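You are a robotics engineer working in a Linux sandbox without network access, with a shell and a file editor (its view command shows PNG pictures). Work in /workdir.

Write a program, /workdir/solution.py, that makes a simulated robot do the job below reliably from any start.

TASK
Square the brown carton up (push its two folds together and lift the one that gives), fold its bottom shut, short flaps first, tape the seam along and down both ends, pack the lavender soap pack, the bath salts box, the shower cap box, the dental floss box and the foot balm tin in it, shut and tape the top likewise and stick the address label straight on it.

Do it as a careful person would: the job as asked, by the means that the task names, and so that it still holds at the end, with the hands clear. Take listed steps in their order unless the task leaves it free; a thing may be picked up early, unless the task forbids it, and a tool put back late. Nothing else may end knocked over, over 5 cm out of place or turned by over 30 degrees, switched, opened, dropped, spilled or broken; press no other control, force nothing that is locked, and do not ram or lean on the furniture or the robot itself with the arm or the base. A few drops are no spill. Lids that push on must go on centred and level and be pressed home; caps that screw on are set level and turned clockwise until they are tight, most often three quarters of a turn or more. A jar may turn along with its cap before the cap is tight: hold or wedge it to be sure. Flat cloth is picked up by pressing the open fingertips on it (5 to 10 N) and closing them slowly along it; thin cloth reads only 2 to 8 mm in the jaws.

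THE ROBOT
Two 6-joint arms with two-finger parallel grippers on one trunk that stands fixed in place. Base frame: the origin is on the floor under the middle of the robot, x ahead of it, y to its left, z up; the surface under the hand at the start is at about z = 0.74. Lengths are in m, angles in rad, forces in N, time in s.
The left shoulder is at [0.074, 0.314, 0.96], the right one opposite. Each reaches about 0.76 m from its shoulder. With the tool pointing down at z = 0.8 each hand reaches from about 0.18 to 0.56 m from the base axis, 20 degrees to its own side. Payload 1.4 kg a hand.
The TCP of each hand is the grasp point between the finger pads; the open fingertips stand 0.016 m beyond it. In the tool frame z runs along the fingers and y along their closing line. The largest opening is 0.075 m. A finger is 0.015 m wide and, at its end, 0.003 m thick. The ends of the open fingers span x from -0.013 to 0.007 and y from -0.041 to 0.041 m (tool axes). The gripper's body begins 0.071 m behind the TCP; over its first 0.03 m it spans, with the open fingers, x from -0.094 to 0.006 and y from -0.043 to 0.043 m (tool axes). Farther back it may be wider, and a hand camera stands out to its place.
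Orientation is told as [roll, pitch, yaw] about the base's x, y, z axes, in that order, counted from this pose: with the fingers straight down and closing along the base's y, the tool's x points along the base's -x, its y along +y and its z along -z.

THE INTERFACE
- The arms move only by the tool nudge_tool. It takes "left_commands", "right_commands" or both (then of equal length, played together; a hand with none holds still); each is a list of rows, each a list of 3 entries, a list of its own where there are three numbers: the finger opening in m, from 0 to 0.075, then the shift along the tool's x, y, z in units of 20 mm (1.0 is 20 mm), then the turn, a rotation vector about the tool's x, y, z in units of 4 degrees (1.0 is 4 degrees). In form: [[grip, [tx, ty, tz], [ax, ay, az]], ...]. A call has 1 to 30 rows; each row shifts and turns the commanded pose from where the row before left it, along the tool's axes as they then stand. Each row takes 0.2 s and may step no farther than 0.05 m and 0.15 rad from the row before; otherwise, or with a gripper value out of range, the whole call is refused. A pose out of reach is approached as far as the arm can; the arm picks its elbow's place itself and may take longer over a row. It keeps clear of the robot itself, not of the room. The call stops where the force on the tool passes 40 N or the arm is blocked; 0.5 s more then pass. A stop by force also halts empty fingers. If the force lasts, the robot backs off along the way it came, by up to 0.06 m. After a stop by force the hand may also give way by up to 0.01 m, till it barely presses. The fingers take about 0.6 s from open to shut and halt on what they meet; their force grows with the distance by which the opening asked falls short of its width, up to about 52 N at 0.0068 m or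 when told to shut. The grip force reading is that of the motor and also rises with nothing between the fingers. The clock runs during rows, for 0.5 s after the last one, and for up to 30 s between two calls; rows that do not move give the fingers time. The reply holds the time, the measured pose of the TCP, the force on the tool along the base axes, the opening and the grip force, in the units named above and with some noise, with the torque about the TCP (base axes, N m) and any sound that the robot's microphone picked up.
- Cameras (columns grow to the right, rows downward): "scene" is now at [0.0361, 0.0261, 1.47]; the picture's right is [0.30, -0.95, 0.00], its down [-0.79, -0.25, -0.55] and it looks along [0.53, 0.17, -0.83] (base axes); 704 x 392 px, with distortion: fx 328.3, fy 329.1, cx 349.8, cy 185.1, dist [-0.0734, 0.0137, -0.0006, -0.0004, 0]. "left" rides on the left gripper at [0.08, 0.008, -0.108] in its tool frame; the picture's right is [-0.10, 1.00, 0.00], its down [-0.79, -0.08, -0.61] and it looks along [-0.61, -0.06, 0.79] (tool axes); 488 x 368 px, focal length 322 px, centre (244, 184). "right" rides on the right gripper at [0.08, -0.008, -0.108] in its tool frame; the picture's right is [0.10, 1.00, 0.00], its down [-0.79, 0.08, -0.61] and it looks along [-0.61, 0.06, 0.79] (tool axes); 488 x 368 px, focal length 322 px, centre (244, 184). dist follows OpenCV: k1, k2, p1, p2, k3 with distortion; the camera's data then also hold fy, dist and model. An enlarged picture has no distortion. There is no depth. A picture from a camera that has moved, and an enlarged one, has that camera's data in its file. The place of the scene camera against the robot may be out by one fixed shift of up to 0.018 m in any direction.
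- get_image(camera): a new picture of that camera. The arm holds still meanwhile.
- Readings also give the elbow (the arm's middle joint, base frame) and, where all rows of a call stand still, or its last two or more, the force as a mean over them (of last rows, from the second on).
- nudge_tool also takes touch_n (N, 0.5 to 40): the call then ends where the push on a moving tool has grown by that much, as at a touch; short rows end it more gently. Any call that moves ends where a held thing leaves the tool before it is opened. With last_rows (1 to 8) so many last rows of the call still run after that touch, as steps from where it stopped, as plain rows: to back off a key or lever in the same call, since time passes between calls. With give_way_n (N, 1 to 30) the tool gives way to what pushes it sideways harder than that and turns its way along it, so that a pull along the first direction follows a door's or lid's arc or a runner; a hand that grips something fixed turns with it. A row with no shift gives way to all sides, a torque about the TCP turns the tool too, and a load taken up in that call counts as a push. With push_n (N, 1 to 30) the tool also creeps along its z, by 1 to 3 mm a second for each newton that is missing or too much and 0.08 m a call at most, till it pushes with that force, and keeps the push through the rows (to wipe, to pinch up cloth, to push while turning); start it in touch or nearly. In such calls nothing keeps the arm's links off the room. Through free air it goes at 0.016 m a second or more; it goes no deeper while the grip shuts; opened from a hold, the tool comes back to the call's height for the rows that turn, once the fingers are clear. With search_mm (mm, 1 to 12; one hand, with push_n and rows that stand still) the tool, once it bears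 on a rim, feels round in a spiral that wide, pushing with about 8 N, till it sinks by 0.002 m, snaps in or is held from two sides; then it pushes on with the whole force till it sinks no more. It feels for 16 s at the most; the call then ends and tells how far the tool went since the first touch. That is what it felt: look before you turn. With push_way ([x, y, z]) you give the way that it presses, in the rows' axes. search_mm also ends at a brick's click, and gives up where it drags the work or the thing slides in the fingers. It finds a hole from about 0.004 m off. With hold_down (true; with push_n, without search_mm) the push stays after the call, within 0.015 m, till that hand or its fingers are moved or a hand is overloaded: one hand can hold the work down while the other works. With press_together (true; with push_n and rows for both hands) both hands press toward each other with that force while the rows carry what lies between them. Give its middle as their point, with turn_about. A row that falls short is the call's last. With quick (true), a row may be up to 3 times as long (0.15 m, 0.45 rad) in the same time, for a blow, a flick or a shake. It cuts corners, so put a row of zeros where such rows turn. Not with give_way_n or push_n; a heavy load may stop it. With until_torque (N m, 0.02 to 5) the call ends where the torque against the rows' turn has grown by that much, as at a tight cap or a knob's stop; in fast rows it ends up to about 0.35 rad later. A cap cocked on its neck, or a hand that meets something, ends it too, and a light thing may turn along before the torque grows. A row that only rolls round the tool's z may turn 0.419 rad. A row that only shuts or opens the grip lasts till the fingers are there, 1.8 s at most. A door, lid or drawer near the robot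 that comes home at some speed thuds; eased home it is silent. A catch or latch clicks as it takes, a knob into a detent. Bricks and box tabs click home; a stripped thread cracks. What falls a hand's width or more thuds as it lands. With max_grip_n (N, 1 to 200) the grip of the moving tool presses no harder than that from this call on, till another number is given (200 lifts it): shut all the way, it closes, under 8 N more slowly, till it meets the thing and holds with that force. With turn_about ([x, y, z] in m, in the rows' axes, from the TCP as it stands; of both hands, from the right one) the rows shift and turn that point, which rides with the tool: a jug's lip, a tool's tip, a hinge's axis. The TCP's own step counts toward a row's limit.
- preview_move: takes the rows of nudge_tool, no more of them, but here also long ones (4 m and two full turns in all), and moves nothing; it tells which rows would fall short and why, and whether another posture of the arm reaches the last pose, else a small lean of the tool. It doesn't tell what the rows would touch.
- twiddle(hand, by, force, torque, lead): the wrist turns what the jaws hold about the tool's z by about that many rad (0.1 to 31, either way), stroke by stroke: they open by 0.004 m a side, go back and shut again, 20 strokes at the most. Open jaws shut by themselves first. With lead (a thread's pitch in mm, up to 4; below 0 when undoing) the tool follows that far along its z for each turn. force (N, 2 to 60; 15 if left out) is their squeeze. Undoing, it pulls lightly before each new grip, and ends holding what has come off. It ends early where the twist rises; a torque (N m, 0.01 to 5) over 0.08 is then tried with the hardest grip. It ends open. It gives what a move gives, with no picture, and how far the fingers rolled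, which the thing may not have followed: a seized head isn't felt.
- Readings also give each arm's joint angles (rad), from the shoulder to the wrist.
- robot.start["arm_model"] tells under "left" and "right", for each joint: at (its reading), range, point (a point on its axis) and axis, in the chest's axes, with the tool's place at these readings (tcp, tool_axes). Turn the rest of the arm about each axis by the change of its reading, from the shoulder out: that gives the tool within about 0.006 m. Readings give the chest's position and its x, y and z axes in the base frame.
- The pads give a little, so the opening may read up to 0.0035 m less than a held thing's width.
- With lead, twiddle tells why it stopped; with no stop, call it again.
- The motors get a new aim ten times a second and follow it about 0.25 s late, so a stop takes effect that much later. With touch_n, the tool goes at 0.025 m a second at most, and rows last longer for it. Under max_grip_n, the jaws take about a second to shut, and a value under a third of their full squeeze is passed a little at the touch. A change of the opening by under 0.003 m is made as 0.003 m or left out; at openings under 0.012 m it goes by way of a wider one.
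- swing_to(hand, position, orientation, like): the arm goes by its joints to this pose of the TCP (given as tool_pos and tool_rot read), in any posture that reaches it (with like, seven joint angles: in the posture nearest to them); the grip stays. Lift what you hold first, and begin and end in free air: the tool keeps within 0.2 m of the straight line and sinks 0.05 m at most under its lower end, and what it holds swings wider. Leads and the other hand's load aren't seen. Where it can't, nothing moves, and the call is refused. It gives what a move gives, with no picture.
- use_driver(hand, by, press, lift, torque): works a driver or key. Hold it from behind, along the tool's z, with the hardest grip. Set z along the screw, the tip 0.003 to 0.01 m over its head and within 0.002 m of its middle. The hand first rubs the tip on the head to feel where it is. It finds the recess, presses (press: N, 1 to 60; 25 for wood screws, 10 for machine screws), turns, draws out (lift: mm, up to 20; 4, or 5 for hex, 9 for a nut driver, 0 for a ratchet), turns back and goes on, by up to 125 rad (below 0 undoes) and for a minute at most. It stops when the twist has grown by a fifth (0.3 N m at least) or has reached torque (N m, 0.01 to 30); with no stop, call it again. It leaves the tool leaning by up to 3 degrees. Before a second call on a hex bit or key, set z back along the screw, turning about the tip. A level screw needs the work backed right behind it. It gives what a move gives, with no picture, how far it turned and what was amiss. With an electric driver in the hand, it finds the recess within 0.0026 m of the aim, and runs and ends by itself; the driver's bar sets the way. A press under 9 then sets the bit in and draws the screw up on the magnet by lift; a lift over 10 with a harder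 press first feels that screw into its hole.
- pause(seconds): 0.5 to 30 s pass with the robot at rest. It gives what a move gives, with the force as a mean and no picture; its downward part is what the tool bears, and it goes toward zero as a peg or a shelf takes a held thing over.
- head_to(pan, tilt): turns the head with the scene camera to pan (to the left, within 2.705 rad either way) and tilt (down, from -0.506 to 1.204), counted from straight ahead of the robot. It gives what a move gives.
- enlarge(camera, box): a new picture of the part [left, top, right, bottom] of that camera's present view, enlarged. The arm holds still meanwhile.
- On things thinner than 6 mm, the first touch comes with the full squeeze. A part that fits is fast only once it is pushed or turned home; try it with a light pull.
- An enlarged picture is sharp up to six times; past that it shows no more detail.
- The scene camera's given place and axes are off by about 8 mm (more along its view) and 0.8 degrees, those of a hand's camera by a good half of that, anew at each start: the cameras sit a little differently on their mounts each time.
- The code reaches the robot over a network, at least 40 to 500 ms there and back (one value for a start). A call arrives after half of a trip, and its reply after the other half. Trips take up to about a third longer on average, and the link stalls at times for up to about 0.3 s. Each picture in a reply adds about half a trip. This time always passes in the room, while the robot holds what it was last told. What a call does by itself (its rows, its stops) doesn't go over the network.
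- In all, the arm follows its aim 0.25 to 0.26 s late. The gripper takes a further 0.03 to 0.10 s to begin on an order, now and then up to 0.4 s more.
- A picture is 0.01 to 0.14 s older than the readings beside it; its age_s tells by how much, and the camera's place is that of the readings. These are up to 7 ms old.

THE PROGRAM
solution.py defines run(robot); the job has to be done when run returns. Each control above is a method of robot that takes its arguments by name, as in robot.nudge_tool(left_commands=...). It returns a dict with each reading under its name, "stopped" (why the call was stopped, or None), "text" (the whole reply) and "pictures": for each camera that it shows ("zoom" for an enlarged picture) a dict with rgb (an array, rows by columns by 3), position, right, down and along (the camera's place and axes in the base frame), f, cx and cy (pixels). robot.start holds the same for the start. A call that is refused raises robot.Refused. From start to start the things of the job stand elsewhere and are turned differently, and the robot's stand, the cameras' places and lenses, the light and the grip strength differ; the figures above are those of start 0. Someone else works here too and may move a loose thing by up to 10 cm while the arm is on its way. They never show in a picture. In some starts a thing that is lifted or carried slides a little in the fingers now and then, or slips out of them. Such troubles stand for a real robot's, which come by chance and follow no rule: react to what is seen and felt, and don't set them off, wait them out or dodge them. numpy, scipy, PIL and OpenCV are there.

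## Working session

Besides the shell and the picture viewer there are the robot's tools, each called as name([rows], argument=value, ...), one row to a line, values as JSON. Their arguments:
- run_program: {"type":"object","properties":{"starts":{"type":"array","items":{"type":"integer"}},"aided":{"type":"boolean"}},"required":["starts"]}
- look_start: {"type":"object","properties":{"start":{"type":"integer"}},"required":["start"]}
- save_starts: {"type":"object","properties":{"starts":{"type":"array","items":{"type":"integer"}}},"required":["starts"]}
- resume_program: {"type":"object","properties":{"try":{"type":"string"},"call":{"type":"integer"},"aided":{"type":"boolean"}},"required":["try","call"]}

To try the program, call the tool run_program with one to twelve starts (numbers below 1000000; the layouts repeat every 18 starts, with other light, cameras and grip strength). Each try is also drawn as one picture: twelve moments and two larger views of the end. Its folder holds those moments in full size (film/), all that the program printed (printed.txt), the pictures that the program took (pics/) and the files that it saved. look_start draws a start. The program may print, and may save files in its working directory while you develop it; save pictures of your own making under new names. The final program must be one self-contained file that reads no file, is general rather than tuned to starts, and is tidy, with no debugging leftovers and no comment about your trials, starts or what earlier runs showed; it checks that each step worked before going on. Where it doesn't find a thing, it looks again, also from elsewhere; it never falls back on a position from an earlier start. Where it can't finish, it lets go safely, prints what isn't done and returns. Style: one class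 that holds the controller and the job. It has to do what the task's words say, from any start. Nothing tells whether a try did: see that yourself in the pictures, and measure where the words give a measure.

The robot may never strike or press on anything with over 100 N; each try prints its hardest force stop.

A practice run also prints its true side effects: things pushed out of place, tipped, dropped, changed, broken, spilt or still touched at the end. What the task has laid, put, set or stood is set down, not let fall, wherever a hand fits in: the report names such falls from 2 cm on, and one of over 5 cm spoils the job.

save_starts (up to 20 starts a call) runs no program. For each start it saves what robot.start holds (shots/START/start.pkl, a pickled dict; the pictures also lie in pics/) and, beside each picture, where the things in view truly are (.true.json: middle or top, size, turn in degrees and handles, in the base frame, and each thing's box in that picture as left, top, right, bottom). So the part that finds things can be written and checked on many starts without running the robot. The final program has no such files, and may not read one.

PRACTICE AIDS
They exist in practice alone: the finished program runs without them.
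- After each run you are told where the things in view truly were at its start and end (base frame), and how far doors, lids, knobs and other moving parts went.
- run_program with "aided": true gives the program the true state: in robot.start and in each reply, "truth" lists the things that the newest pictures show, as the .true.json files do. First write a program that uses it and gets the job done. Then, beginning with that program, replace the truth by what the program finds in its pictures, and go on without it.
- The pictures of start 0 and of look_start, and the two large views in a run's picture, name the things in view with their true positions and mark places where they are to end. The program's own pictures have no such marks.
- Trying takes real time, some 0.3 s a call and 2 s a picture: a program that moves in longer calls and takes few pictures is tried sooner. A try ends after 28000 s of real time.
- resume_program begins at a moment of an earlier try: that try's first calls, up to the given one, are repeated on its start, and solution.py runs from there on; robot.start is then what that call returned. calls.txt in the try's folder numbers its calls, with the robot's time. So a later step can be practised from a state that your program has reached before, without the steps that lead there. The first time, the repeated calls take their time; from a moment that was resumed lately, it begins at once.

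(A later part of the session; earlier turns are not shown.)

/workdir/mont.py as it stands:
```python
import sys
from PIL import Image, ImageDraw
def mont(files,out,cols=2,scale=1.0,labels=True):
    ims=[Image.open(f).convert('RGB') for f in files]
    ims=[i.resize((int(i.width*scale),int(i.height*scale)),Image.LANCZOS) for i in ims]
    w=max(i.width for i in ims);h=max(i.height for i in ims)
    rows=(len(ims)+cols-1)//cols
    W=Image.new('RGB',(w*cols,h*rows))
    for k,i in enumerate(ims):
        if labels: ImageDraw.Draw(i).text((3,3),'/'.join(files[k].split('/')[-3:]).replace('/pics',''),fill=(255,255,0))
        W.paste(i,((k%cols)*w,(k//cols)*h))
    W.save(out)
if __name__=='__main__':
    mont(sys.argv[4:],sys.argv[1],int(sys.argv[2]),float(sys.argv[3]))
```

```bash
cd /workdir && cat src/b_motion.py && cat mk.sh
```

```text
class Packer:
    """Controls the two arms and does the packing job."""

    def __init__(self, robot):
        self.robot = robot
        self.state = dict(robot.start)
        self.random = np.random.default_rng(0)
        self.room = {'plate': block((-.2, -.41, .855), (.15, .41, .895)),
                     'mast': block((-.1, -.05, .89), (.05, .05, 1.55)),
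                     'table': block((-1, -2, 0), (2, 2, TABLE))}
        self.opening = {hand: self.state[hand + '_grip_width'] for hand in HANDS}
        self.held, self.load = dict.fromkeys(HANDS), dict.fromkeys(HANDS)
        self.errors = {'scene': np.zeros(6), 'left': np.zeros(12), 'right': np.zeros(12)}
        self.mounts = {hand: inv(self.read_pose(hand)) @ camera_pose(self.state['pictures'][hand]) for hand in HANDS}
        self.aim, self.command, self.lead = {}, {}, {hand: np.zeros(6) for hand in HANDS}
        for hand in HANDS:
            self.restart(hand)

    # ---------------------------------------------------------------- arm control

    def read_pose(self, hand):
        axes = Rotation.from_euler('xyz', self.state[hand + '_tool_rot']).as_matrix() @ DOWN
        return pose(self.state[hand + '_tool_pos'], axes)

    def joint_error(self, hand):
        """How far the links truly stand from what the motors read: fixed offsets and the first joint's play."""
        return self.errors[hand][:6] - vec(0.6 * self.lead[hand][0], 0, 0, 0, 0, 0)

    def joints(self, hand):
        return inverse(hand, self.read_pose(hand))[0] + self.joint_error(hand)

    def tool(self, hand):
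        return forward(hand, self.joints(hand))

    def tip(self, hand):
        return apply(self.tool(hand), Z * TIP)

    def aimed(self, hand):
        return forward(hand, self.aim[hand])

    def force(self, hand, point=Z * TIP):
        """The force on a point of the tool, from how far each joint is bent away from its command."""
        q = inverse(hand, self.read_pose(hand))[0]
        points, axes, tcp, R = chain(hand, q)
        bent = q - inverse(hand, self.command[hand])[0] + self.lead[hand] + bend_for(hand, q, self.load[hand])
        levers = np.cross(axes, tcp + R @ point - points) / (STIFFNESS * FRICTION_LEAD)[:, None]
        return np.linalg.lstsq(levers, bent / FRICTION_LEAD, rcond=None)[0]

    def restart(self, hand):
        """Takes the measured pose as the commanded one, as the robot does after a stop."""
        self.command[hand] = self.read_pose(hand)
        self.aim[hand], self.lead[hand] = self.joints(hand), np.zeros(6)

    def rows_for(self, hand, steps):
        """Rows for steps of (joint angles, opening, force to push with), with friction and load fed forward."""
        rows = []
        for q, opening, push in steps:
            change = q - self.aim[hand]
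            self.lead[hand] = np.clip(self.lead[hand] + 6 * change, -FRICTION_LEAD, FRICTION_LEAD)
            bend = bend_for(hand, q, push) + bend_for(hand, q, self.load[hand])
            motors = q - self.joint_error(hand) + self.lead[hand] + bend
            goal = forward(hand, np.clip(motors, Q_MIN + 0.01, Q_MAX - 0.01))
            parts = []
            for T in line(self.command[hand], goal, 0.049, 0.148):
                step = inv(self.command[hand]) @ T
                parts.append([float(opening), (step[:3, 3] / 0.02).tolist(),
                              (rotvec(step[:3, :3]) / (4 * DEG)).tolist()])
                self.command[hand] = T
            rows.append(parts)
            self.aim[hand], self.opening[hand] = q, opening
        return rows

    def play(self, steps, **options):
        """Plays joint steps for one hand or both together. Tells whether it went through without a stop."""
        count = max(map(len, steps.values()))
        parts = {hand: self.rows_for(hand, s + s[-1:] * (count - len(s))) for hand, s in steps.items()}
        self.dcheck()
        rows = {hand: [] for hand in steps}
        for k in range(count):
            longest = max(len(parts[hand][k]) for hand in steps)
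            for hand in steps:
                part = parts[hand][k]
                rows[hand] += part + [[part[-1][0], [0, 0, 0], [0, 0, 0]]] * (longest - len(part))
        for first in range(0, max(map(len, rows.values())), 30):
            commands = {hand + '_commands': r[first:first + 30] for hand, r in rows.items()}
            self.state.update(self.robot.nudge_tool(**commands, **options))
            if self.state['stopped']:
                for hand in HANDS:
                    self.restart(hand)
                return False
        return True

    def steps(self, hand, poses, opening=None, push=None):
        q, margin = inverse(hand, np.array(poses))
        if margin.min() < 0:
            raise Trouble(f'the {hand} hand cannot reach that far')
        return [(one, self.opening[hand] if opening is None else opening, push) for one in q]

    def move(self, hand, goal, step=0.02, opening=None, push=None, **options):
        """Moves one hand in a straight line."""
        return self.play({hand: self.steps(hand, line(self.aimed(hand), goal, step), opening, push)}, **options)

    # ---------------------------------------------------------------- way finding

    def clearance(self, hand, q, ignore=(), opening=None, other=True):
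        """Least distance of the arm at joint angles (..., 6) from the room and from the other arm."""
        centres, radii = arm_balls(hand, q, self.opening[hand] if opening is None else opening, self.held[hand])
        least = np.full(centres.shape[:-2], 1.0)
        if 'tips' in ignore:
            centres, radii = np.delete(centres, FINGERTIPS, -2), np.delete(radii, FINGERTIPS)
        for name, obstacle in self.room.items():
            if name not in ignore:
                first = 4 if name in ('plate', 'mast') else 0
                gaps = block_distance(obstacle, centres[..., first:, :]) - radii[first:]
                least = np.minimum(least, gaps.min(-1))
        own = np.linalg.norm(centres[..., 14:, None, :] - centres[..., None, :8, :], axis=-1)
        least = np.minimum(least, (own - radii[14:, None] - radii[:8]).min((-1, -2)) + 0.01)
        if other is not False:
            mate = 'left' if hand == 'right' else 'right'
            theirs, sizes = arm_balls(mate, self.aim[mate] if other is True else other,
                                      self.opening[mate], self.held[mate])
            squares = ((centres ** 2).sum(-1)[..., None] + (theirs ** 2).sum(-1)[..., None, :]
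                       - 2 * centres @ np.swapaxes(theirs, -1, -2))
            gaps = np.sqrt(np.maximum(squares, 0)) - radii[:, None] - sizes
            least = np.minimum(least, gaps.min((-1, -2)) - 0.01)
        return least

    def rate(self, hand, ways, ignore=('tips',), opening=None, push=None, other=True):
        """How much room each of some ways (n, poses, 4, 4) leaves: to obstacles, and to joint limits (a tenth)."""
        q, margin = inverse(hand, np.asarray(ways))
        room = np.minimum(margin.min(1), 0.5) / 10
        good = room > 0
        room[good] = np.minimum(room[good], self.clearance(hand, q[good], ignore, opening, other).min(1))
        if push is not None:
            good = room > 0
            q = q[good] + bend_for(hand, q[good], push)
            own = [name for name in self.room if name not in ('plate', 'mast')]
            room[good] = np.minimum(room[good], np.minimum(self.clearance(hand, q, own, opening, other),
                                                           np.minimum(q - Q_MIN, Q_MAX - q).min(-1) / 10).min(1))
        return room

    def plan(self, hand, goal, ignore=(), gap=0.025):
        """A way through joint space that keeps clear of everything (two trees grown toward each other)."""
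        start = self.aim[hand]
        ends = np.array([start, goal])
        end_gaps = np.minimum(self.clearance(hand, ends, ignore), gap) - 0.002
        weights = vec(1, 1, 0.8, 0.5, 0.4, 0.3)

        def free(a, b):
            count = int(np.abs((b - a) * weights).max() / 0.02) + 2
            q = np.linspace(a, b, count)
            away = np.abs((q[:, None] - ends) * weights).max(-1)
            needed = np.minimum((end_gaps + 0.08 * away).min(-1), gap)
            return all((self.clearance(hand, q[i::3], ignore) >= needed[i::3]).all() for i in range(min(3, count)))

        if free(start, goal):
            return [start, goal]
        trees = [([start], [None]), ([goal], [None])]
        low = np.maximum(ends.min(0) - 0.9, Q_MIN + vec(.1, .1, .5, .1, .1, .1))
        high = np.minimum(ends.max(0) + 0.9, Q_MAX - 0.1)

        def nearest(tree, q):
            return int(np.linalg.norm((np.array(tree[0]) - q) * weights, axis=1).argmin())

        def branch(tree, i):
            return [] if i is None else branch(tree, tree[1][i]) + [tree[0][i]]

        for attempt in range(3000):
            tree, mate = trees[attempt % 2], trees[1 - attempt % 2]
            wish = self.random.uniform(low, high)
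            i = nearest(tree, wish)
            reach = wish - tree[0][i]
            new = tree[0][i] + reach * min(1, self.random.uniform(0.05, 0.4) / np.linalg.norm(reach * weights))
            if not free(tree[0][i], new):
                continue
            tree[0].append(new)
            tree[1].append(i)
            j = nearest(mate, new)
            if free(new, mate[0][j]):
                way = branch(tree, len(tree[0]) - 1) + branch(mate, j)[::-1]
                way = way[::-1] if attempt % 2 else way
                for _ in range(25):
                    if len(way) > 2:
                        a, b = sorted(self.random.choice(len(way) - 1, 2, replace=False))
                        p, q = (way[k] + (way[k + 1] - way[k]) * self.random.random() for k in (a, b))
                        if free(p, q):
                            way = way[:a + 1] + [p, q] + way[b + 1:]
                return way
        raise Trouble(f'there is no free way for the {hand} arm')

    def travel(self, hand, goal, opening=None, ignore=(), pace=1.0):
        """Takes the hand to a pose through free air."""
        q, margin = inverse(hand, goal)
        if margin < 0:
            raise Trouble(f'the {hand} hand cannot reach that far')
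        opening = self.opening[hand] if opening is None else opening
        self.opening[hand] = max(opening, self.opening[hand])
        way = self.plan(hand, q, ignore)
        fine = np.vstack([np.linspace(a, b, 40) for a, b in zip(way, way[1:])])
        _, _, tcp, R = chain(hand, fine)
        rows = np.r_[0, np.cumsum(np.maximum(np.linalg.norm(np.diff(tcp, axis=0), axis=1) / 0.04,
                                             np.linalg.norm(np.diff(R, axis=0), axis=(1, 2)) / 0.18))] / pace
        marks = rows[-1] - np.r_[np.linspace(rows[-1], 1, int(rows[-1]) + 1)[1:], 0.4, 0.1, 0]
        path = np.column_stack([np.interp(marks, rows, column) for column in fine.T])
        if not self.play({hand: [(one, opening, None) for one in path]}):
            raise Trouble(f'the {hand} arm met something on its way')

#!/bin/bash
# mk.sh e.py [run tag]  : with run+tag embeds that saved state and prints the call to resume from
cd /workdir; cat src/[a-w]_*.py src/x_dev.py "$1" > solution.py
if [ -n "$2" ]; then python3 - "$2" "$3" <<'PY'
import sys,glob,base64,pickle,re
d=glob.glob('/workdir/runs/'+sys.argv[1]+'*')[0];f=glob.glob(d+'/**/'+sys.argv[2]+'.pkl',recursive=True)[0];b=open(f,'rb').read()
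open('/workdir/solution.py','a').write('\nSTATE=%r\n'%base64.b64encode(b))
c=pickle.loads(b)['_clock'];print(d,c,[l.strip()[:70] for l in open(d+'/calls.txt') if 'pause' in l and any(abs(float(x)-c)<.8 for x in re.findall(r'\d+\.\d+',l))])
PY
fi
python3 -m py_compile solution.py
```

```bash
cd /workdir && cat src/c_vision.py && cat src/x_dev.py
```

```text
    # ---------------------------------------------------------------- pictures

    def camera_of(self, picture, errors=None):
        """Where a picture's camera truly was, given the errors of the joints and of the mounts."""
        errors, hand = self.errors if errors is None else errors, picture['hand']
        if hand is None:
            T = picture['given']
            return pose(T[:3, 3] + errors['scene'][:3], from_rotvec(errors['scene'][3:]) @ T[:3, :3])
        mount = pose(errors[hand][6:9], from_rotvec(errors[hand][9:]))
        return forward(hand, picture['joints'] + errors[hand][:6]) @ picture['given'] @ mount

    def prepare(self, raw, hand):
        picture = {key: raw[key] for key in ('f', 'cx', 'cy')}
        rgb = raw['rgb'].astype(np.float32)
        picture.update(rgb=rgb, hand=hand, given=camera_pose(raw), card=card_map(rgb), warm=rgb[..., 0] - rgb[..., 2])
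        if hand:
            picture['joints'] = self.joints(hand) - self.errors[hand][:6]
            picture['given'] = inv(self.read_pose(hand)) @ picture['given']
        picture['pose'] = self.camera_of(picture)
        clear = np.pad(np.ones(np.array(rgb.shape[:2]) - 2, np.float32), 1)
        ring = np.column_stack([np.cos(np.arange(12) * np.pi / 6), np.sin(np.arange(12) * np.pi / 6)])
        for arm in HANDS:
            centres, radii = arm_balls(arm, self.joints(arm), self.state[arm + '_grip_width'], self.held[arm])
            seen = apply(inv(picture['pose']), centres)
            sizes = (radii + (0.005 if arm == hand else 0.009)) * np.linalg.norm(seen, axis=1) / seen[:, 2] ** 2
            discs = project(picture, centres)[:, None] + picture['f'] * sizes[:, None, None] * ring
            groups = [range(0, 4), range(4, 10), range(10, 14), range(14, 17), range(17, 20)] * (arm != hand)
            groups += [range(20, 28), range(28, 41), range(41, 54)] + [[i] for i in range(54, len(radii))]
            for group in groups:
                group = [i for i in group if seen[i, 2] > max(radii[i], 0.45 * np.linalg.norm(seen[i]))]
                if group:
                    hull = cv2.convexHull(np.clip(discs[group].reshape(-1, 2), -9999, 9999).astype(np.int32))
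                    cv2.fillConvexPoly(clear, hull, 0)
        picture['clear'] = clear
        return picture

    def hand_picture(self, hand):
        self.state.update(self.robot.get_image(camera=hand))
        return self.prepare(self.state['pictures'][hand], hand)

    def point_head(self, point):
        way = point - vec(0.03, 0, 1.47)
        self.state.update(self.robot.head_to(pan=float(np.arctan2(way[1], way[0])),
                                             tilt=float(min(1.2, np.arctan2(-way[2], np.hypot(*way[:2]))))))
        raw = self.robot.get_image(camera='scene')['pictures']['scene']
        self.overview = self.prepare(raw, None)

    def scene_picture(self, point=None, radius=0.25):
        """An undistorted picture of the scene camera: all of it, or what lies round a point."""
        size = vec(*self.overview['rgb'].shape[1::-1])
        middle, half = size / 2, size / 2
        if point is not None:
            distance = np.linalg.norm(point - self.overview['pose'][:3, 3])
            half = np.minimum(self.overview['f'] * radius / distance * vec(1.3, 1), half)
            middle = np.clip(project(self.overview, point), half, size - half)
        box = [int(v) for v in np.r_[middle - half, middle + half]]
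        self.state.update(self.robot.enlarge(camera='scene', box=box))
        return self.prepare(self.state['pictures']['zoom'], None)

    def fit_outline(self, pictures, model, x, spread, reaches=(16, 10, 6, 3, 3), cameras=None):
        """Fits x so that the outline of the blocks model(x) lies on the edges of card in the pictures.

        spread is the expected error of x. Gives x and, for each picture, the share of the outline that was found.
        """
        guess, spread = np.array(x, float), np.array(spread, float)
        scaled, shares = np.zeros(len(guess)), [0] * len(pictures)

        def views(x):
            return [{**p, 'pose': cameras(p, x)} for p in pictures] if cameras else pictures

        for reach in reaches:
            x = guess + scaled * spread
            blocks, found = model(x), []
            for k, picture in enumerate(views(x)):
                numbers, points, normals, pixels = outline(picture, blocks)
                offsets, good = find_edges(picture, pixels, normals, reach)
                visible = sample(picture['clear'], pixels[:, None] + normals[:, None] * vec(-4, 4)[:, None]).min(1)
                shares[k] = (good & (np.abs(offsets) < 2)).sum() / max((visible > 0.99).sum(), 20)
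                found.append([a[good] for a in (numbers, points, normals, pixels + normals * offsets[:, None])])
            width = max(1.0, reach / 4)

            def residuals(scaled):
                x = guess + scaled * spread
                frames, parts = np.array([T for T, _ in model(x)]), [scaled]
                for picture, (numbers, points, normals, targets) in zip(views(x), found):
                    world = np.einsum('nij,nj->ni', frames[numbers, :3, :3], points) + frames[numbers, :3, 3]
                    miss = ((project(picture, world) - targets) * normals).sum(1) / width
                    parts.append(0.4 * np.sign(miss) * np.sqrt(np.log1p(miss ** 2)))
                return np.concatenate(parts)

            scaled = least_squares(residuals, scaled, max_nfev=8, diff_step=None).x
        return guess + scaled * spread, shares

    # ---------------------------------------------------------------- calibration

    def viewpoints(self, hand, point, count):
        """Well spread joint angles from which the hand's camera sees a point above the fingers."""
        mount, poses = self.mounts[hand], []
        ray = mount[:3, :3] @ unit((0, -0.25, 1))
        for _ in range(600):
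            way = lean(self.random.uniform(-130, 130), self.random.uniform(0, 50))[:, 2]
            normal = np.cross(ray, way)
            R = turn(way, self.random.uniform(0, 2 * np.pi)) @ turn(normal, np.arccos(ray @ way))
            poses.append(pose(point - way * self.random.uniform(0.34, 0.44) - R @ mount[:3, 3], R))
        q, margin = inverse(hand, np.array(poses))
        q = q[margin > 0.15]
        q = q[self.clearance(hand, q) > 0.05]
        chosen = [self.aim[hand]]
        while len(chosen) <= min(count, len(q)):
            chosen.append(q[np.linalg.norm((q[:, None] - chosen) * vec(2, 2, 2, 1, 1, 0.6), axis=2).min(1).argmax()])
        return sorted(chosen[1:], key=lambda one: one[5])

    def calibrate(self):
        """Finds the errors of the joints and of the cameras from pictures of the flat carton."""
        middle = apply(self.carton, (WIDTH / 2, 0, 0))
        panels, pictures = carton_panels(FLAT), [self.scene_picture(middle, 0.24)]
        for hand in HANDS:
            for q in self.viewpoints(hand, middle, 6):
                self.travel(hand, forward(hand, q))
                pictures.append(self.hand_picture(hand))
            self.park(hand)

        def errors(x):
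            return {'scene': x[3:9], 'left': x[9:21], 'right': x[21:33]}

        def model(x):
            return placed(flat_pose(*x[:3], TABLE + CARD), panels)

        arm = [0.015] * 3 + [0.025] * 3 + [0.004] * 3 + [0.008] * 3
        start = np.r_[self.carton[:2, 3], yaw_of(self.carton), np.zeros(30)]
        x, shares = self.fit_outline(pictures, model, start, [0.02, 0.02, 0.04] + [0.01] * 3 + [0.012] * 3 + arm * 2,
                                     (34, 24, 14, 8, 4, 3), lambda p, x: self.camera_of(p, errors(x)))
        self.carton, self.errors = flat_pose(*x[:3], TABLE + CARD), errors(x)
        self.overview['pose'] = self.camera_of(self.overview)
        for hand in HANDS:
            self.aim[hand] = self.aim[hand] + self.errors[hand][:6]
        return shares

    def park(self, hand):
        side = SIDE[hand]
        self.travel(hand, pose((0.25, 0.42 * side, 1.02), lean(25 * side, 5)))

    # dev helpers
    def truth(s,name):
        for t in s.state.get('truth',[]):
            if t['name']==name: return t
    def angles(s):
        out=[]
        for t in s.state.get('truth',[]):
            if 'now' in t and abs(t['now'])>=.5 and 'back wall' not in t['name']: out.append(''.join(w[0] for w in t['name'].split()[2:]).upper()+'=%g'%t['now'])
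            if t['name']=='brown carton': out.append(f"C{r1(t['centre'])}y{t['yaw']:g}t{t['tilt']}".replace(' ',''))
        return ' '.join(sorted(out))
    def dsnap(s,P,w=150):
        pic=s.dscene;d=np.array(P)-pic['position'];z=d@pic['along']
        u=vec(pic['cx']+pic['f']*(d@pic['right'])/z,pic['cy']+pic['f']*(d@pic['down'])/z);h=w*392/704
        u=np.clip(u,[w,h],[704-w,392-h])
        s.state.update(s.robot.enlarge(camera='scene',box=[int(u[0]-w),int(u[1]-h),int(u[0]+w),int(u[1]+h)]))
    def dhead(s,P):
        d=np.array(P)-vec(0.03,0,1.47)
        s.robot.head_to(pan=float(np.arctan2(d[1],d[0])),tilt=float(min(1.2,np.arctan2(-d[2],np.hypot(d[0],d[1])))))
        s.state.update(s.robot.get_image(camera='scene')); s.dscene=s.state['pictures']['scene']
    def dpic(s,h):
        s.state.update(s.robot.get_image(camera=h));return s.state['pictures'][h]
    def droom(s,col,wall=-.8):
        s.room['column']=block((col[0],col[1],.7),(1.2,.7,2));s.room['wall']=block((-1,-2,0),(2,wall,2))
    def dstart(s,cal=True):
        c=s.truth('brown carton');s.carton=flat_pose(*c['centre'][:2],c['yaw']*DEG,TABLE+CARD)
        col={426:((.505,.21),-.6),517:((.56,.065),-.75),379:((.61,.22),-.6)}[round(c['centre'][0]*1e3)];s.droom(*col)
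        for h in HANDS: s.park(h)
        s.point_head(vec(.45,col[0][1]-.25,.78))
        if cal:
            s.room['stuff']=block((0,-1,0),(1,1,.82));t=time.process_time();sh=s.calibrate();del s.room['stuff']
            print('cal',np.round(sh,2),r1(s.carton[:3,3]),round(yaw_of(s.carton)/DEG,1),{k:r1(v) for k,v in s.errors.items()},round(time.process_time()-t))
    def dsave(s,tag):
        d={k:v for k,v in s.__dict__.items() if k not in('robot','state','random','dscene')}
        d['overview']={k:(v if k in('f','cx','cy','pose','given','hand') else np.zeros((392,704,0))) for k,v in d['overview'].items()}
        s.state.update(s.robot.pause(seconds=.5));d['_clock']=s.state['clock']
        pickle.dump(d,open(tag+'.pkl','wb'))
    def dbest(s,h,pts,az=range(-180,180,10),tilt=range(0,80,5),spin=(0,),ignore=('tips',),pref=None):
        c=[(a,t,p) for a in az for t in tilt for p in spin]
        T=np.array([[tip_at(P,lean(*k)) for P in np.atleast_2d(pts)] for k in c]);q,m=inverse(h,T)
        sc=np.minimum(np.minimum(m.min(1),.4)/10,s.clearance(h,q,ignore).min(1))-(0 if pref is None else np.array([pref(*k) for k in c]))
        i=sc.argmax();print('!best',h,c[i],round(sc[i],3));return lean(*c[i])
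    def dthings(s,run):
        for n,(c,sz,y) in THINGS[run].items():
            T=flat_pose(c[0],c[1],y*DEG);s.room[n]=block((-sz[0]/2,-sz[1]/2,0),(sz[0]/2,sz[1]/2,sz[2]),T)
    def dcheck(s):
        (c,r),(d,t)=[arm_balls(h,inverse(h,s.command[h])[0],s.opening[h]) for h in HANDS]
        g=(np.linalg.norm(c[:,None]-d,axis=-1)-r[:,None]-t).min()
        m=min(inverse(h,s.command[h])[1] for h in HANDS)
        p=min((block_distance(s.room[n],a[4:])-b[4:]).min() for n in('plate','mast') for a,b in((c,r),(d,t)))
        f=sys._getframe()
        while f.f_back and f.f_code.co_name!='run':f=f.f_back
        if g<.012 or m<.012 or p<.008: print('!cmdgap',r1([g,m,p]),f.f_lineno)
    def dload(s):
        import base64
        s.load=dict.fromkeys(HANDS);s.__dict__.update(pickle.loads(base64.b64decode(STATE)))
    def rep(s,t,P=None,w=.2,C=None):
        C=s.carton if C is None else C
        if w: s.scene_picture(apply(C,(.07,0,.03) if P is None else P),w)
        print(t,*[f"{h[0]}{r1(apply(inv(C),s.tip(h)))}F{r1(s.force(h)@C[:3,:3],1)}".replace(' ','') for h in HANDS],s.angles(),s.state['stopped'][:60] if s.state.get('stopped') else '')

import pickle,json,time,sys
np.set_printoptions(precision=4,suppress=True,linewidth=170)
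_G,_F=(.307,.125,.058),(.15,.125,.078)
THINGS={1:dict(gun=((.556,-.496),_G,14),feeder=((.715,-.28),_F[1::-1]+_F[2:],-90),salts=((.363,.059),(.07,.045,.038),-101)),
 7:dict(gun=((.433,-.408),_G,-7),feeder=((.648,-.197),_F[1::-1]+_F[2:],-69),soap=((.353,.226),(.075,.05,.028),92))}
def camT(h):
    s=SIDE[h]
    return pose(vec(.08,.008*s,-.108), np.column_stack([unit([-.10*s,.995,0]),unit([-.7886,-.079*s,-.61]),unit([-.607,-.061*s,.7923])]))
def r1(a,k=1e3): return [int(round(float(x)*k)) for x in np.ravel(a)]
def resume(robot):
    s=Packer.__new__(Packer);s.robot=robot;s.state=dict(robot.start);s.random=np.random.default_rng(0);s.dload();return s
```

```bash
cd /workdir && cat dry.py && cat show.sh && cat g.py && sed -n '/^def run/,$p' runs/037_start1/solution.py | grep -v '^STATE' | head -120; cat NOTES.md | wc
```

```text
"dry run of solution.py on a perfect, contact-free robot"
import glob,json,sys,pickle,numpy as np,runpy,os,io,contextlib
os.chdir('/tmp');g=runpy.run_path('/workdir/solution.py');globals().update({k:v for k,v in g.items() if not k.startswith('__')})
class Dry:
    def __init__(s):
        s.start=pickle.load(open('/workdir/shots/%s/start.pkl'%(sys.argv[1] if len(sys.argv)>1 else 1),'rb'));s.pics=s.start['pictures']
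        s.T={h:pose(s.start[h+'_tool_pos'],Rotation.from_euler('xyz',s.start[h+'_tool_rot']).as_matrix()@DOWN) for h in HANDS}
        if 'STATE' in g:
            import base64;d=pickle.loads(base64.b64decode(STATE));s.T=dict(d['command'])
            for h in HANDS:s.start[h+'_grip_width']=d['opening'][h]
        s.start['truth']=json.load(open(glob.glob('/workdir/shots/%s/pics/*scene.true.json'%(sys.argv[1] if len(sys.argv)>1 else 1))[0]))
        if isinstance(s.start['truth'],dict): s.start['truth']=[v for v in s.start['truth'].values() if isinstance(v,list)][0]
        s.n=0;s.start.update(s.rep())
    def rep(s):
        r={'stopped':None,'text':''}
        for h in HANDS: r[h+'_tool_pos']=list(s.T[h][:3,3]);r[h+'_tool_rot']=list(Rotation.from_matrix(s.T[h][:3,:3]@DOWN).as_euler('xyz'))
        return r
    def nudge_tool(s,**k):
        s.n+=1;r={}
        for h in HANDS:
            for gq,t,a in k.get(h+'_commands',[]): s.T[h]=s.T[h]@pose(np.array(t)*.02,from_rotvec(np.array(a)*4*DEG));r[h+'_grip_width']=gq
        return {**s.rep(),**r}
    def pause(s,**k): return s.rep()
    head_to=preview_move=pause
    def get_image(s,camera): return {'pictures':s.pics}
    def enlarge(s,camera,box): return {'pictures':{'zoom':s.pics[camera]}}
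d=Dry();out=io.StringIO()
try:
    with contextlib.redirect_stdout(out): g['run'](d)
    print('dry ok',d.n,'calls',[l for l in out.getvalue().split('\n') if l.startswith('!')][:12])
except Exception:
    import traceback;print(out.getvalue()[-300:]);print(''.join(traceback.format_exc().split('\n  File')[2:])[-900:])
#!/bin/bash
# show.sh cols scale [glob] [run]
cd /workdir; d=${4:-$(ls -d runs/* | sort -V | tail -1)}; echo $d
python3 mont.py v/a.png $1 $2 $(ls $d/pics/${3:-*}.png | grep -v '/000_' | sort -V)
def balls_in(T,balls): return np.column_stack([apply(T,balls[:,:3]),balls[:,3]])
NAT=tip_at((-.062,HANDLE_Y,.007),lean(0,20));REV=tip_at((-.036,HANDLE_Y,.007),lean(0,15,180))
def gunpose(S,p,phi):
    R=np.column_stack([vec(np.cos(phi*DEG),0,-np.sin(phi*DEG)),vec(np.sin(phi*DEG),0,np.cos(phi*DEG)),-Y])
    return S@pose(np.array(p)-R@ROLLER,R)
RP=apply(inv(REV),ROLLER)
def gunsteps(s,S,keys,step=.008):
    out=[]
    for a,b in zip(keys,keys[1:]):
        a,b=vec(*a),vec(*b);n=int(np.ceil(max(np.linalg.norm(b[:2]-a[:2])/step,abs(b[2]-a[2])/4,np.abs(b[3:]-a[3:]).max()/1.5,1)))
        for k in range(1,n+1):
            x,z,phi,fx,fz=a+(b-a)*k/n
            out+=s.steps('right',[gunpose(S,(x,0,z),phi)@REV],0,np.r_[S[:3,:3]@(fx,0,fz),RP])
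    return out
def gunrep(s,S,tag,w=.13):
    G=s.tool('right')@inv(REV);p=apply(G,ROLLER);L=inv(S)@G
    if w: s.scene_picture(p,w)
    print(tag,r1(apply(inv(S),p)),'phi',round(np.arctan2(-L[2,0],L[0,0])/DEG),'ax',r1(L[[0,2],2],1/DEG),'F',r1(s.force('right',RP)@S[:3,:3],10),s.angles(),(s.state['stopped'] or '')[:80],s.state.get('text','').partition('sound')[2][:80])
def take(s,G,g,h='right'):
    for k,b in enumerate(placed(G,GUN_BLOCKS)): s.room['g%d'%k]=b
    s.travel(h,shifted(G@g,.075*Z),.06);s.move(h,G@g,.015)
    s.play({h:[(s.aim[h],0,None)]*2},max_grip_n=200);s.opening[h]=0
    for k in range(3): del s.room['g%d'%k]
    s.held[h]=balls_in(inv(g),GUN_BALLS);s.load[h]=np.r_[0,0,3.4,apply(inv(g),(.02,0,.028))]
    s.move(h,shifted(G@g,.09*Z),.015)
def getgun(s,home,xr=(.3,.6),yr=(-.66,-.4),edge=.25):
    h='right';s.room.pop('gun',0)
    rng=s.random;P=[flat_pose(rng.uniform(*xr),rng.uniform(*yr),rng.uniform(-2.2,2.2)) for _ in range(1500)]
    sc=np.minimum(s.rate(h,[[p@NAT,shifted(p@NAT,.06*Z)] for p in P],opening=.06),s.rate(h,[[p@REV,shifted(p@REV,.06*Z)] for p in P],opening=.06))
    for i,p in enumerate(P):
        c=apply(p,GUN_BALLS[:,:3]);sc[i]=min([sc[i],(c[:,0]-edge).min()]+[(block_distance(o,c)-GUN_BALLS[:,3]).min() for n,o in s.room.items() if n!='table'])
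    park=P[sc.argmax()];print('!park',r1(park[:2,3]),yaw_of(park)/DEG,sc.max())
    take(s,home,NAT)
    s.travel(h,shifted(park@NAT,.05*Z));s.move(h,shifted(park@NAT,.002*Z),.01);s.load[h]=None;s.move(h,park@NAT)
    s.play({h:[(s.aim[h],.06,None)]*2});s.held[h]=None;s.move(h,shifted(park@NAT,.08*Z))
    take(s,park,REV);return park
def watch(s,h,p,others,az=range(-150,0,10),tl=(50,60,70,78),ds=(.25,.32),pref=lambda a,t:0):
    m=s.mounts[h];ray=m[:3,:3]@unit((0,-.3,1));c=[];Ts=[]
    for a in az:
      for t in tl:
        way=lean(a,t)[:,2];n=np.cross(ray,way)
        for d in ds:
          for sp in range(0,360,20):
            R=turn(way,sp*DEG)@turn(n,np.arccos(ray@way));Ts.append([pose(p-way*d-R@m[:3,3],R)]);c.append((a,t,d,sp))
    r=np.min([s.rate(h,Ts,(),other=q) for q in others],0);i=(np.minimum(r,.025)*1e4+[pref(*k[:2]) for k in c]).argmax();print('!watch',c[i],r[i]);return Ts[i][0]
def hzoom(s,h,p,rad=.09):
    if not hasattr(s,'wp'): s.wp=s.hand_picture(h)
    pic=s.wp;c=project(pic,p);b=pic['f']*rad/np.linalg.norm(p-pic['pose'][:3,3])*vec(1.33,1);b=np.minimum(b,(243,183));c=np.clip(c,b,vec(488,368)-b)
    s.state.update(s.robot.enlarge(camera=h,box=[int(x) for x in np.r_[c-b,c+b]]))
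def run(robot):
    s=resume(robot);h='right'
    C=shifted(s.carton,-Z*CARD);P=lambda *a:apply(C,a);u,v=C[:3,0],C[:3,1];az=yaw_of(C)/DEG+90
    R=turn(u,7*DEG)@turn(v,20*DEG)@lean(az,0,90);sg=np.sign(R[:,1]@v)
    pt=lambda w:vec(.003,sg*w/2,TIP)
    def at(p,w,R=R):return pose(p-R@pt(w),R)
    far=P(.205,-.0555,.0095)
    RL=lean(-15,52,-75)
    s.travel('left',tip_at(P(.065,-.15,.04),RL),opening=0)
    s.travel(h,at(far+Z*.025,OPEN),opening=OPEN);s.move(h,at(far+Z*.004,OPEN),step=.005)
    s.move(h,at(far,OPEN),step=.002)
    s.move(h,at(far,OPEN),push=np.r_[-Z*20,pt(OPEN)])
    s.move(h,at(far,.071),push=np.r_[-Z*20,pt(.071)],opening=.064,max_grip_n=12)
    T0=at(far,.071);H=pose(P(.14,-.0503,.008));st=[]
    for a in np.linspace(0,30,10)[1:]:
        st+=s.steps(h,[H@pose(R=turn(u,-a*DEG))@inv(H)@T0],push=np.r_[-Z*20,pt(.071),-u*a/60*.4])
    s.play({h:st});s.rep('roll',C=C,w=0)
    s.move('left',tip_at(P(.065,-.14,.014),RL),step=.005)
    s.move('left',tip_at(P(.065,-.087,.013),RL),step=.004);s.rep('in',C=C,w=0)
    s.move('left',tip_at(P(.065,-.087,.005),RL),step=.003);s.move('left',s.aimed('left'),push=-Z*24);s.rep('pin',C=C)
    s.move(h,s.aimed(h),opening=OPEN);s.move(h,pose(s.aimed(h)[:3,3]+Z*.035-v*.01,R));s.rep('off',C=C,w=0);s.dsave('pin')
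    c=[(a,t,p) for a in (60,70,80,90) for t in (35,40,45) for p in (-90,-70,70,90)]
    r=s.rate(h,[[tip_at(P(.285,-.045,.04),lean(*k)),tip_at(P(.26,-.045,.003),lean(*k)),tip_at(P(.2,-.045,.1),lean(*k))] for k in c],opening=0);k=c[np.argmax(np.minimum(r,.012)*1e4+[a+t for a,t,p in c])];RR=lean(*k);print('!',k,r.max())
    s.travel('right',tip_at(P(.285,-.045,.04),RR),opening=0)
    s.move('right',tip_at(P(.275,-.045,.002),RR),step=.005);s.rep('hov',C=C,w=0)
    s.move('right',tip_at(P(.252,-.045,.002),RR),step=.003);s.rep('fold',C=C,w=0)
    for a in (3,6,12,20,30,45):
        e=P(.11+.137*np.cos(a*DEG),-.045,.137*np.sin(a*DEG)-.002)
        s.move('right',tip_at(e,RR),.003,push=-u*3+Z);s.rep(a,C=C,w=.2 if a in(20,45) else 0)

     33    1026    5829
```

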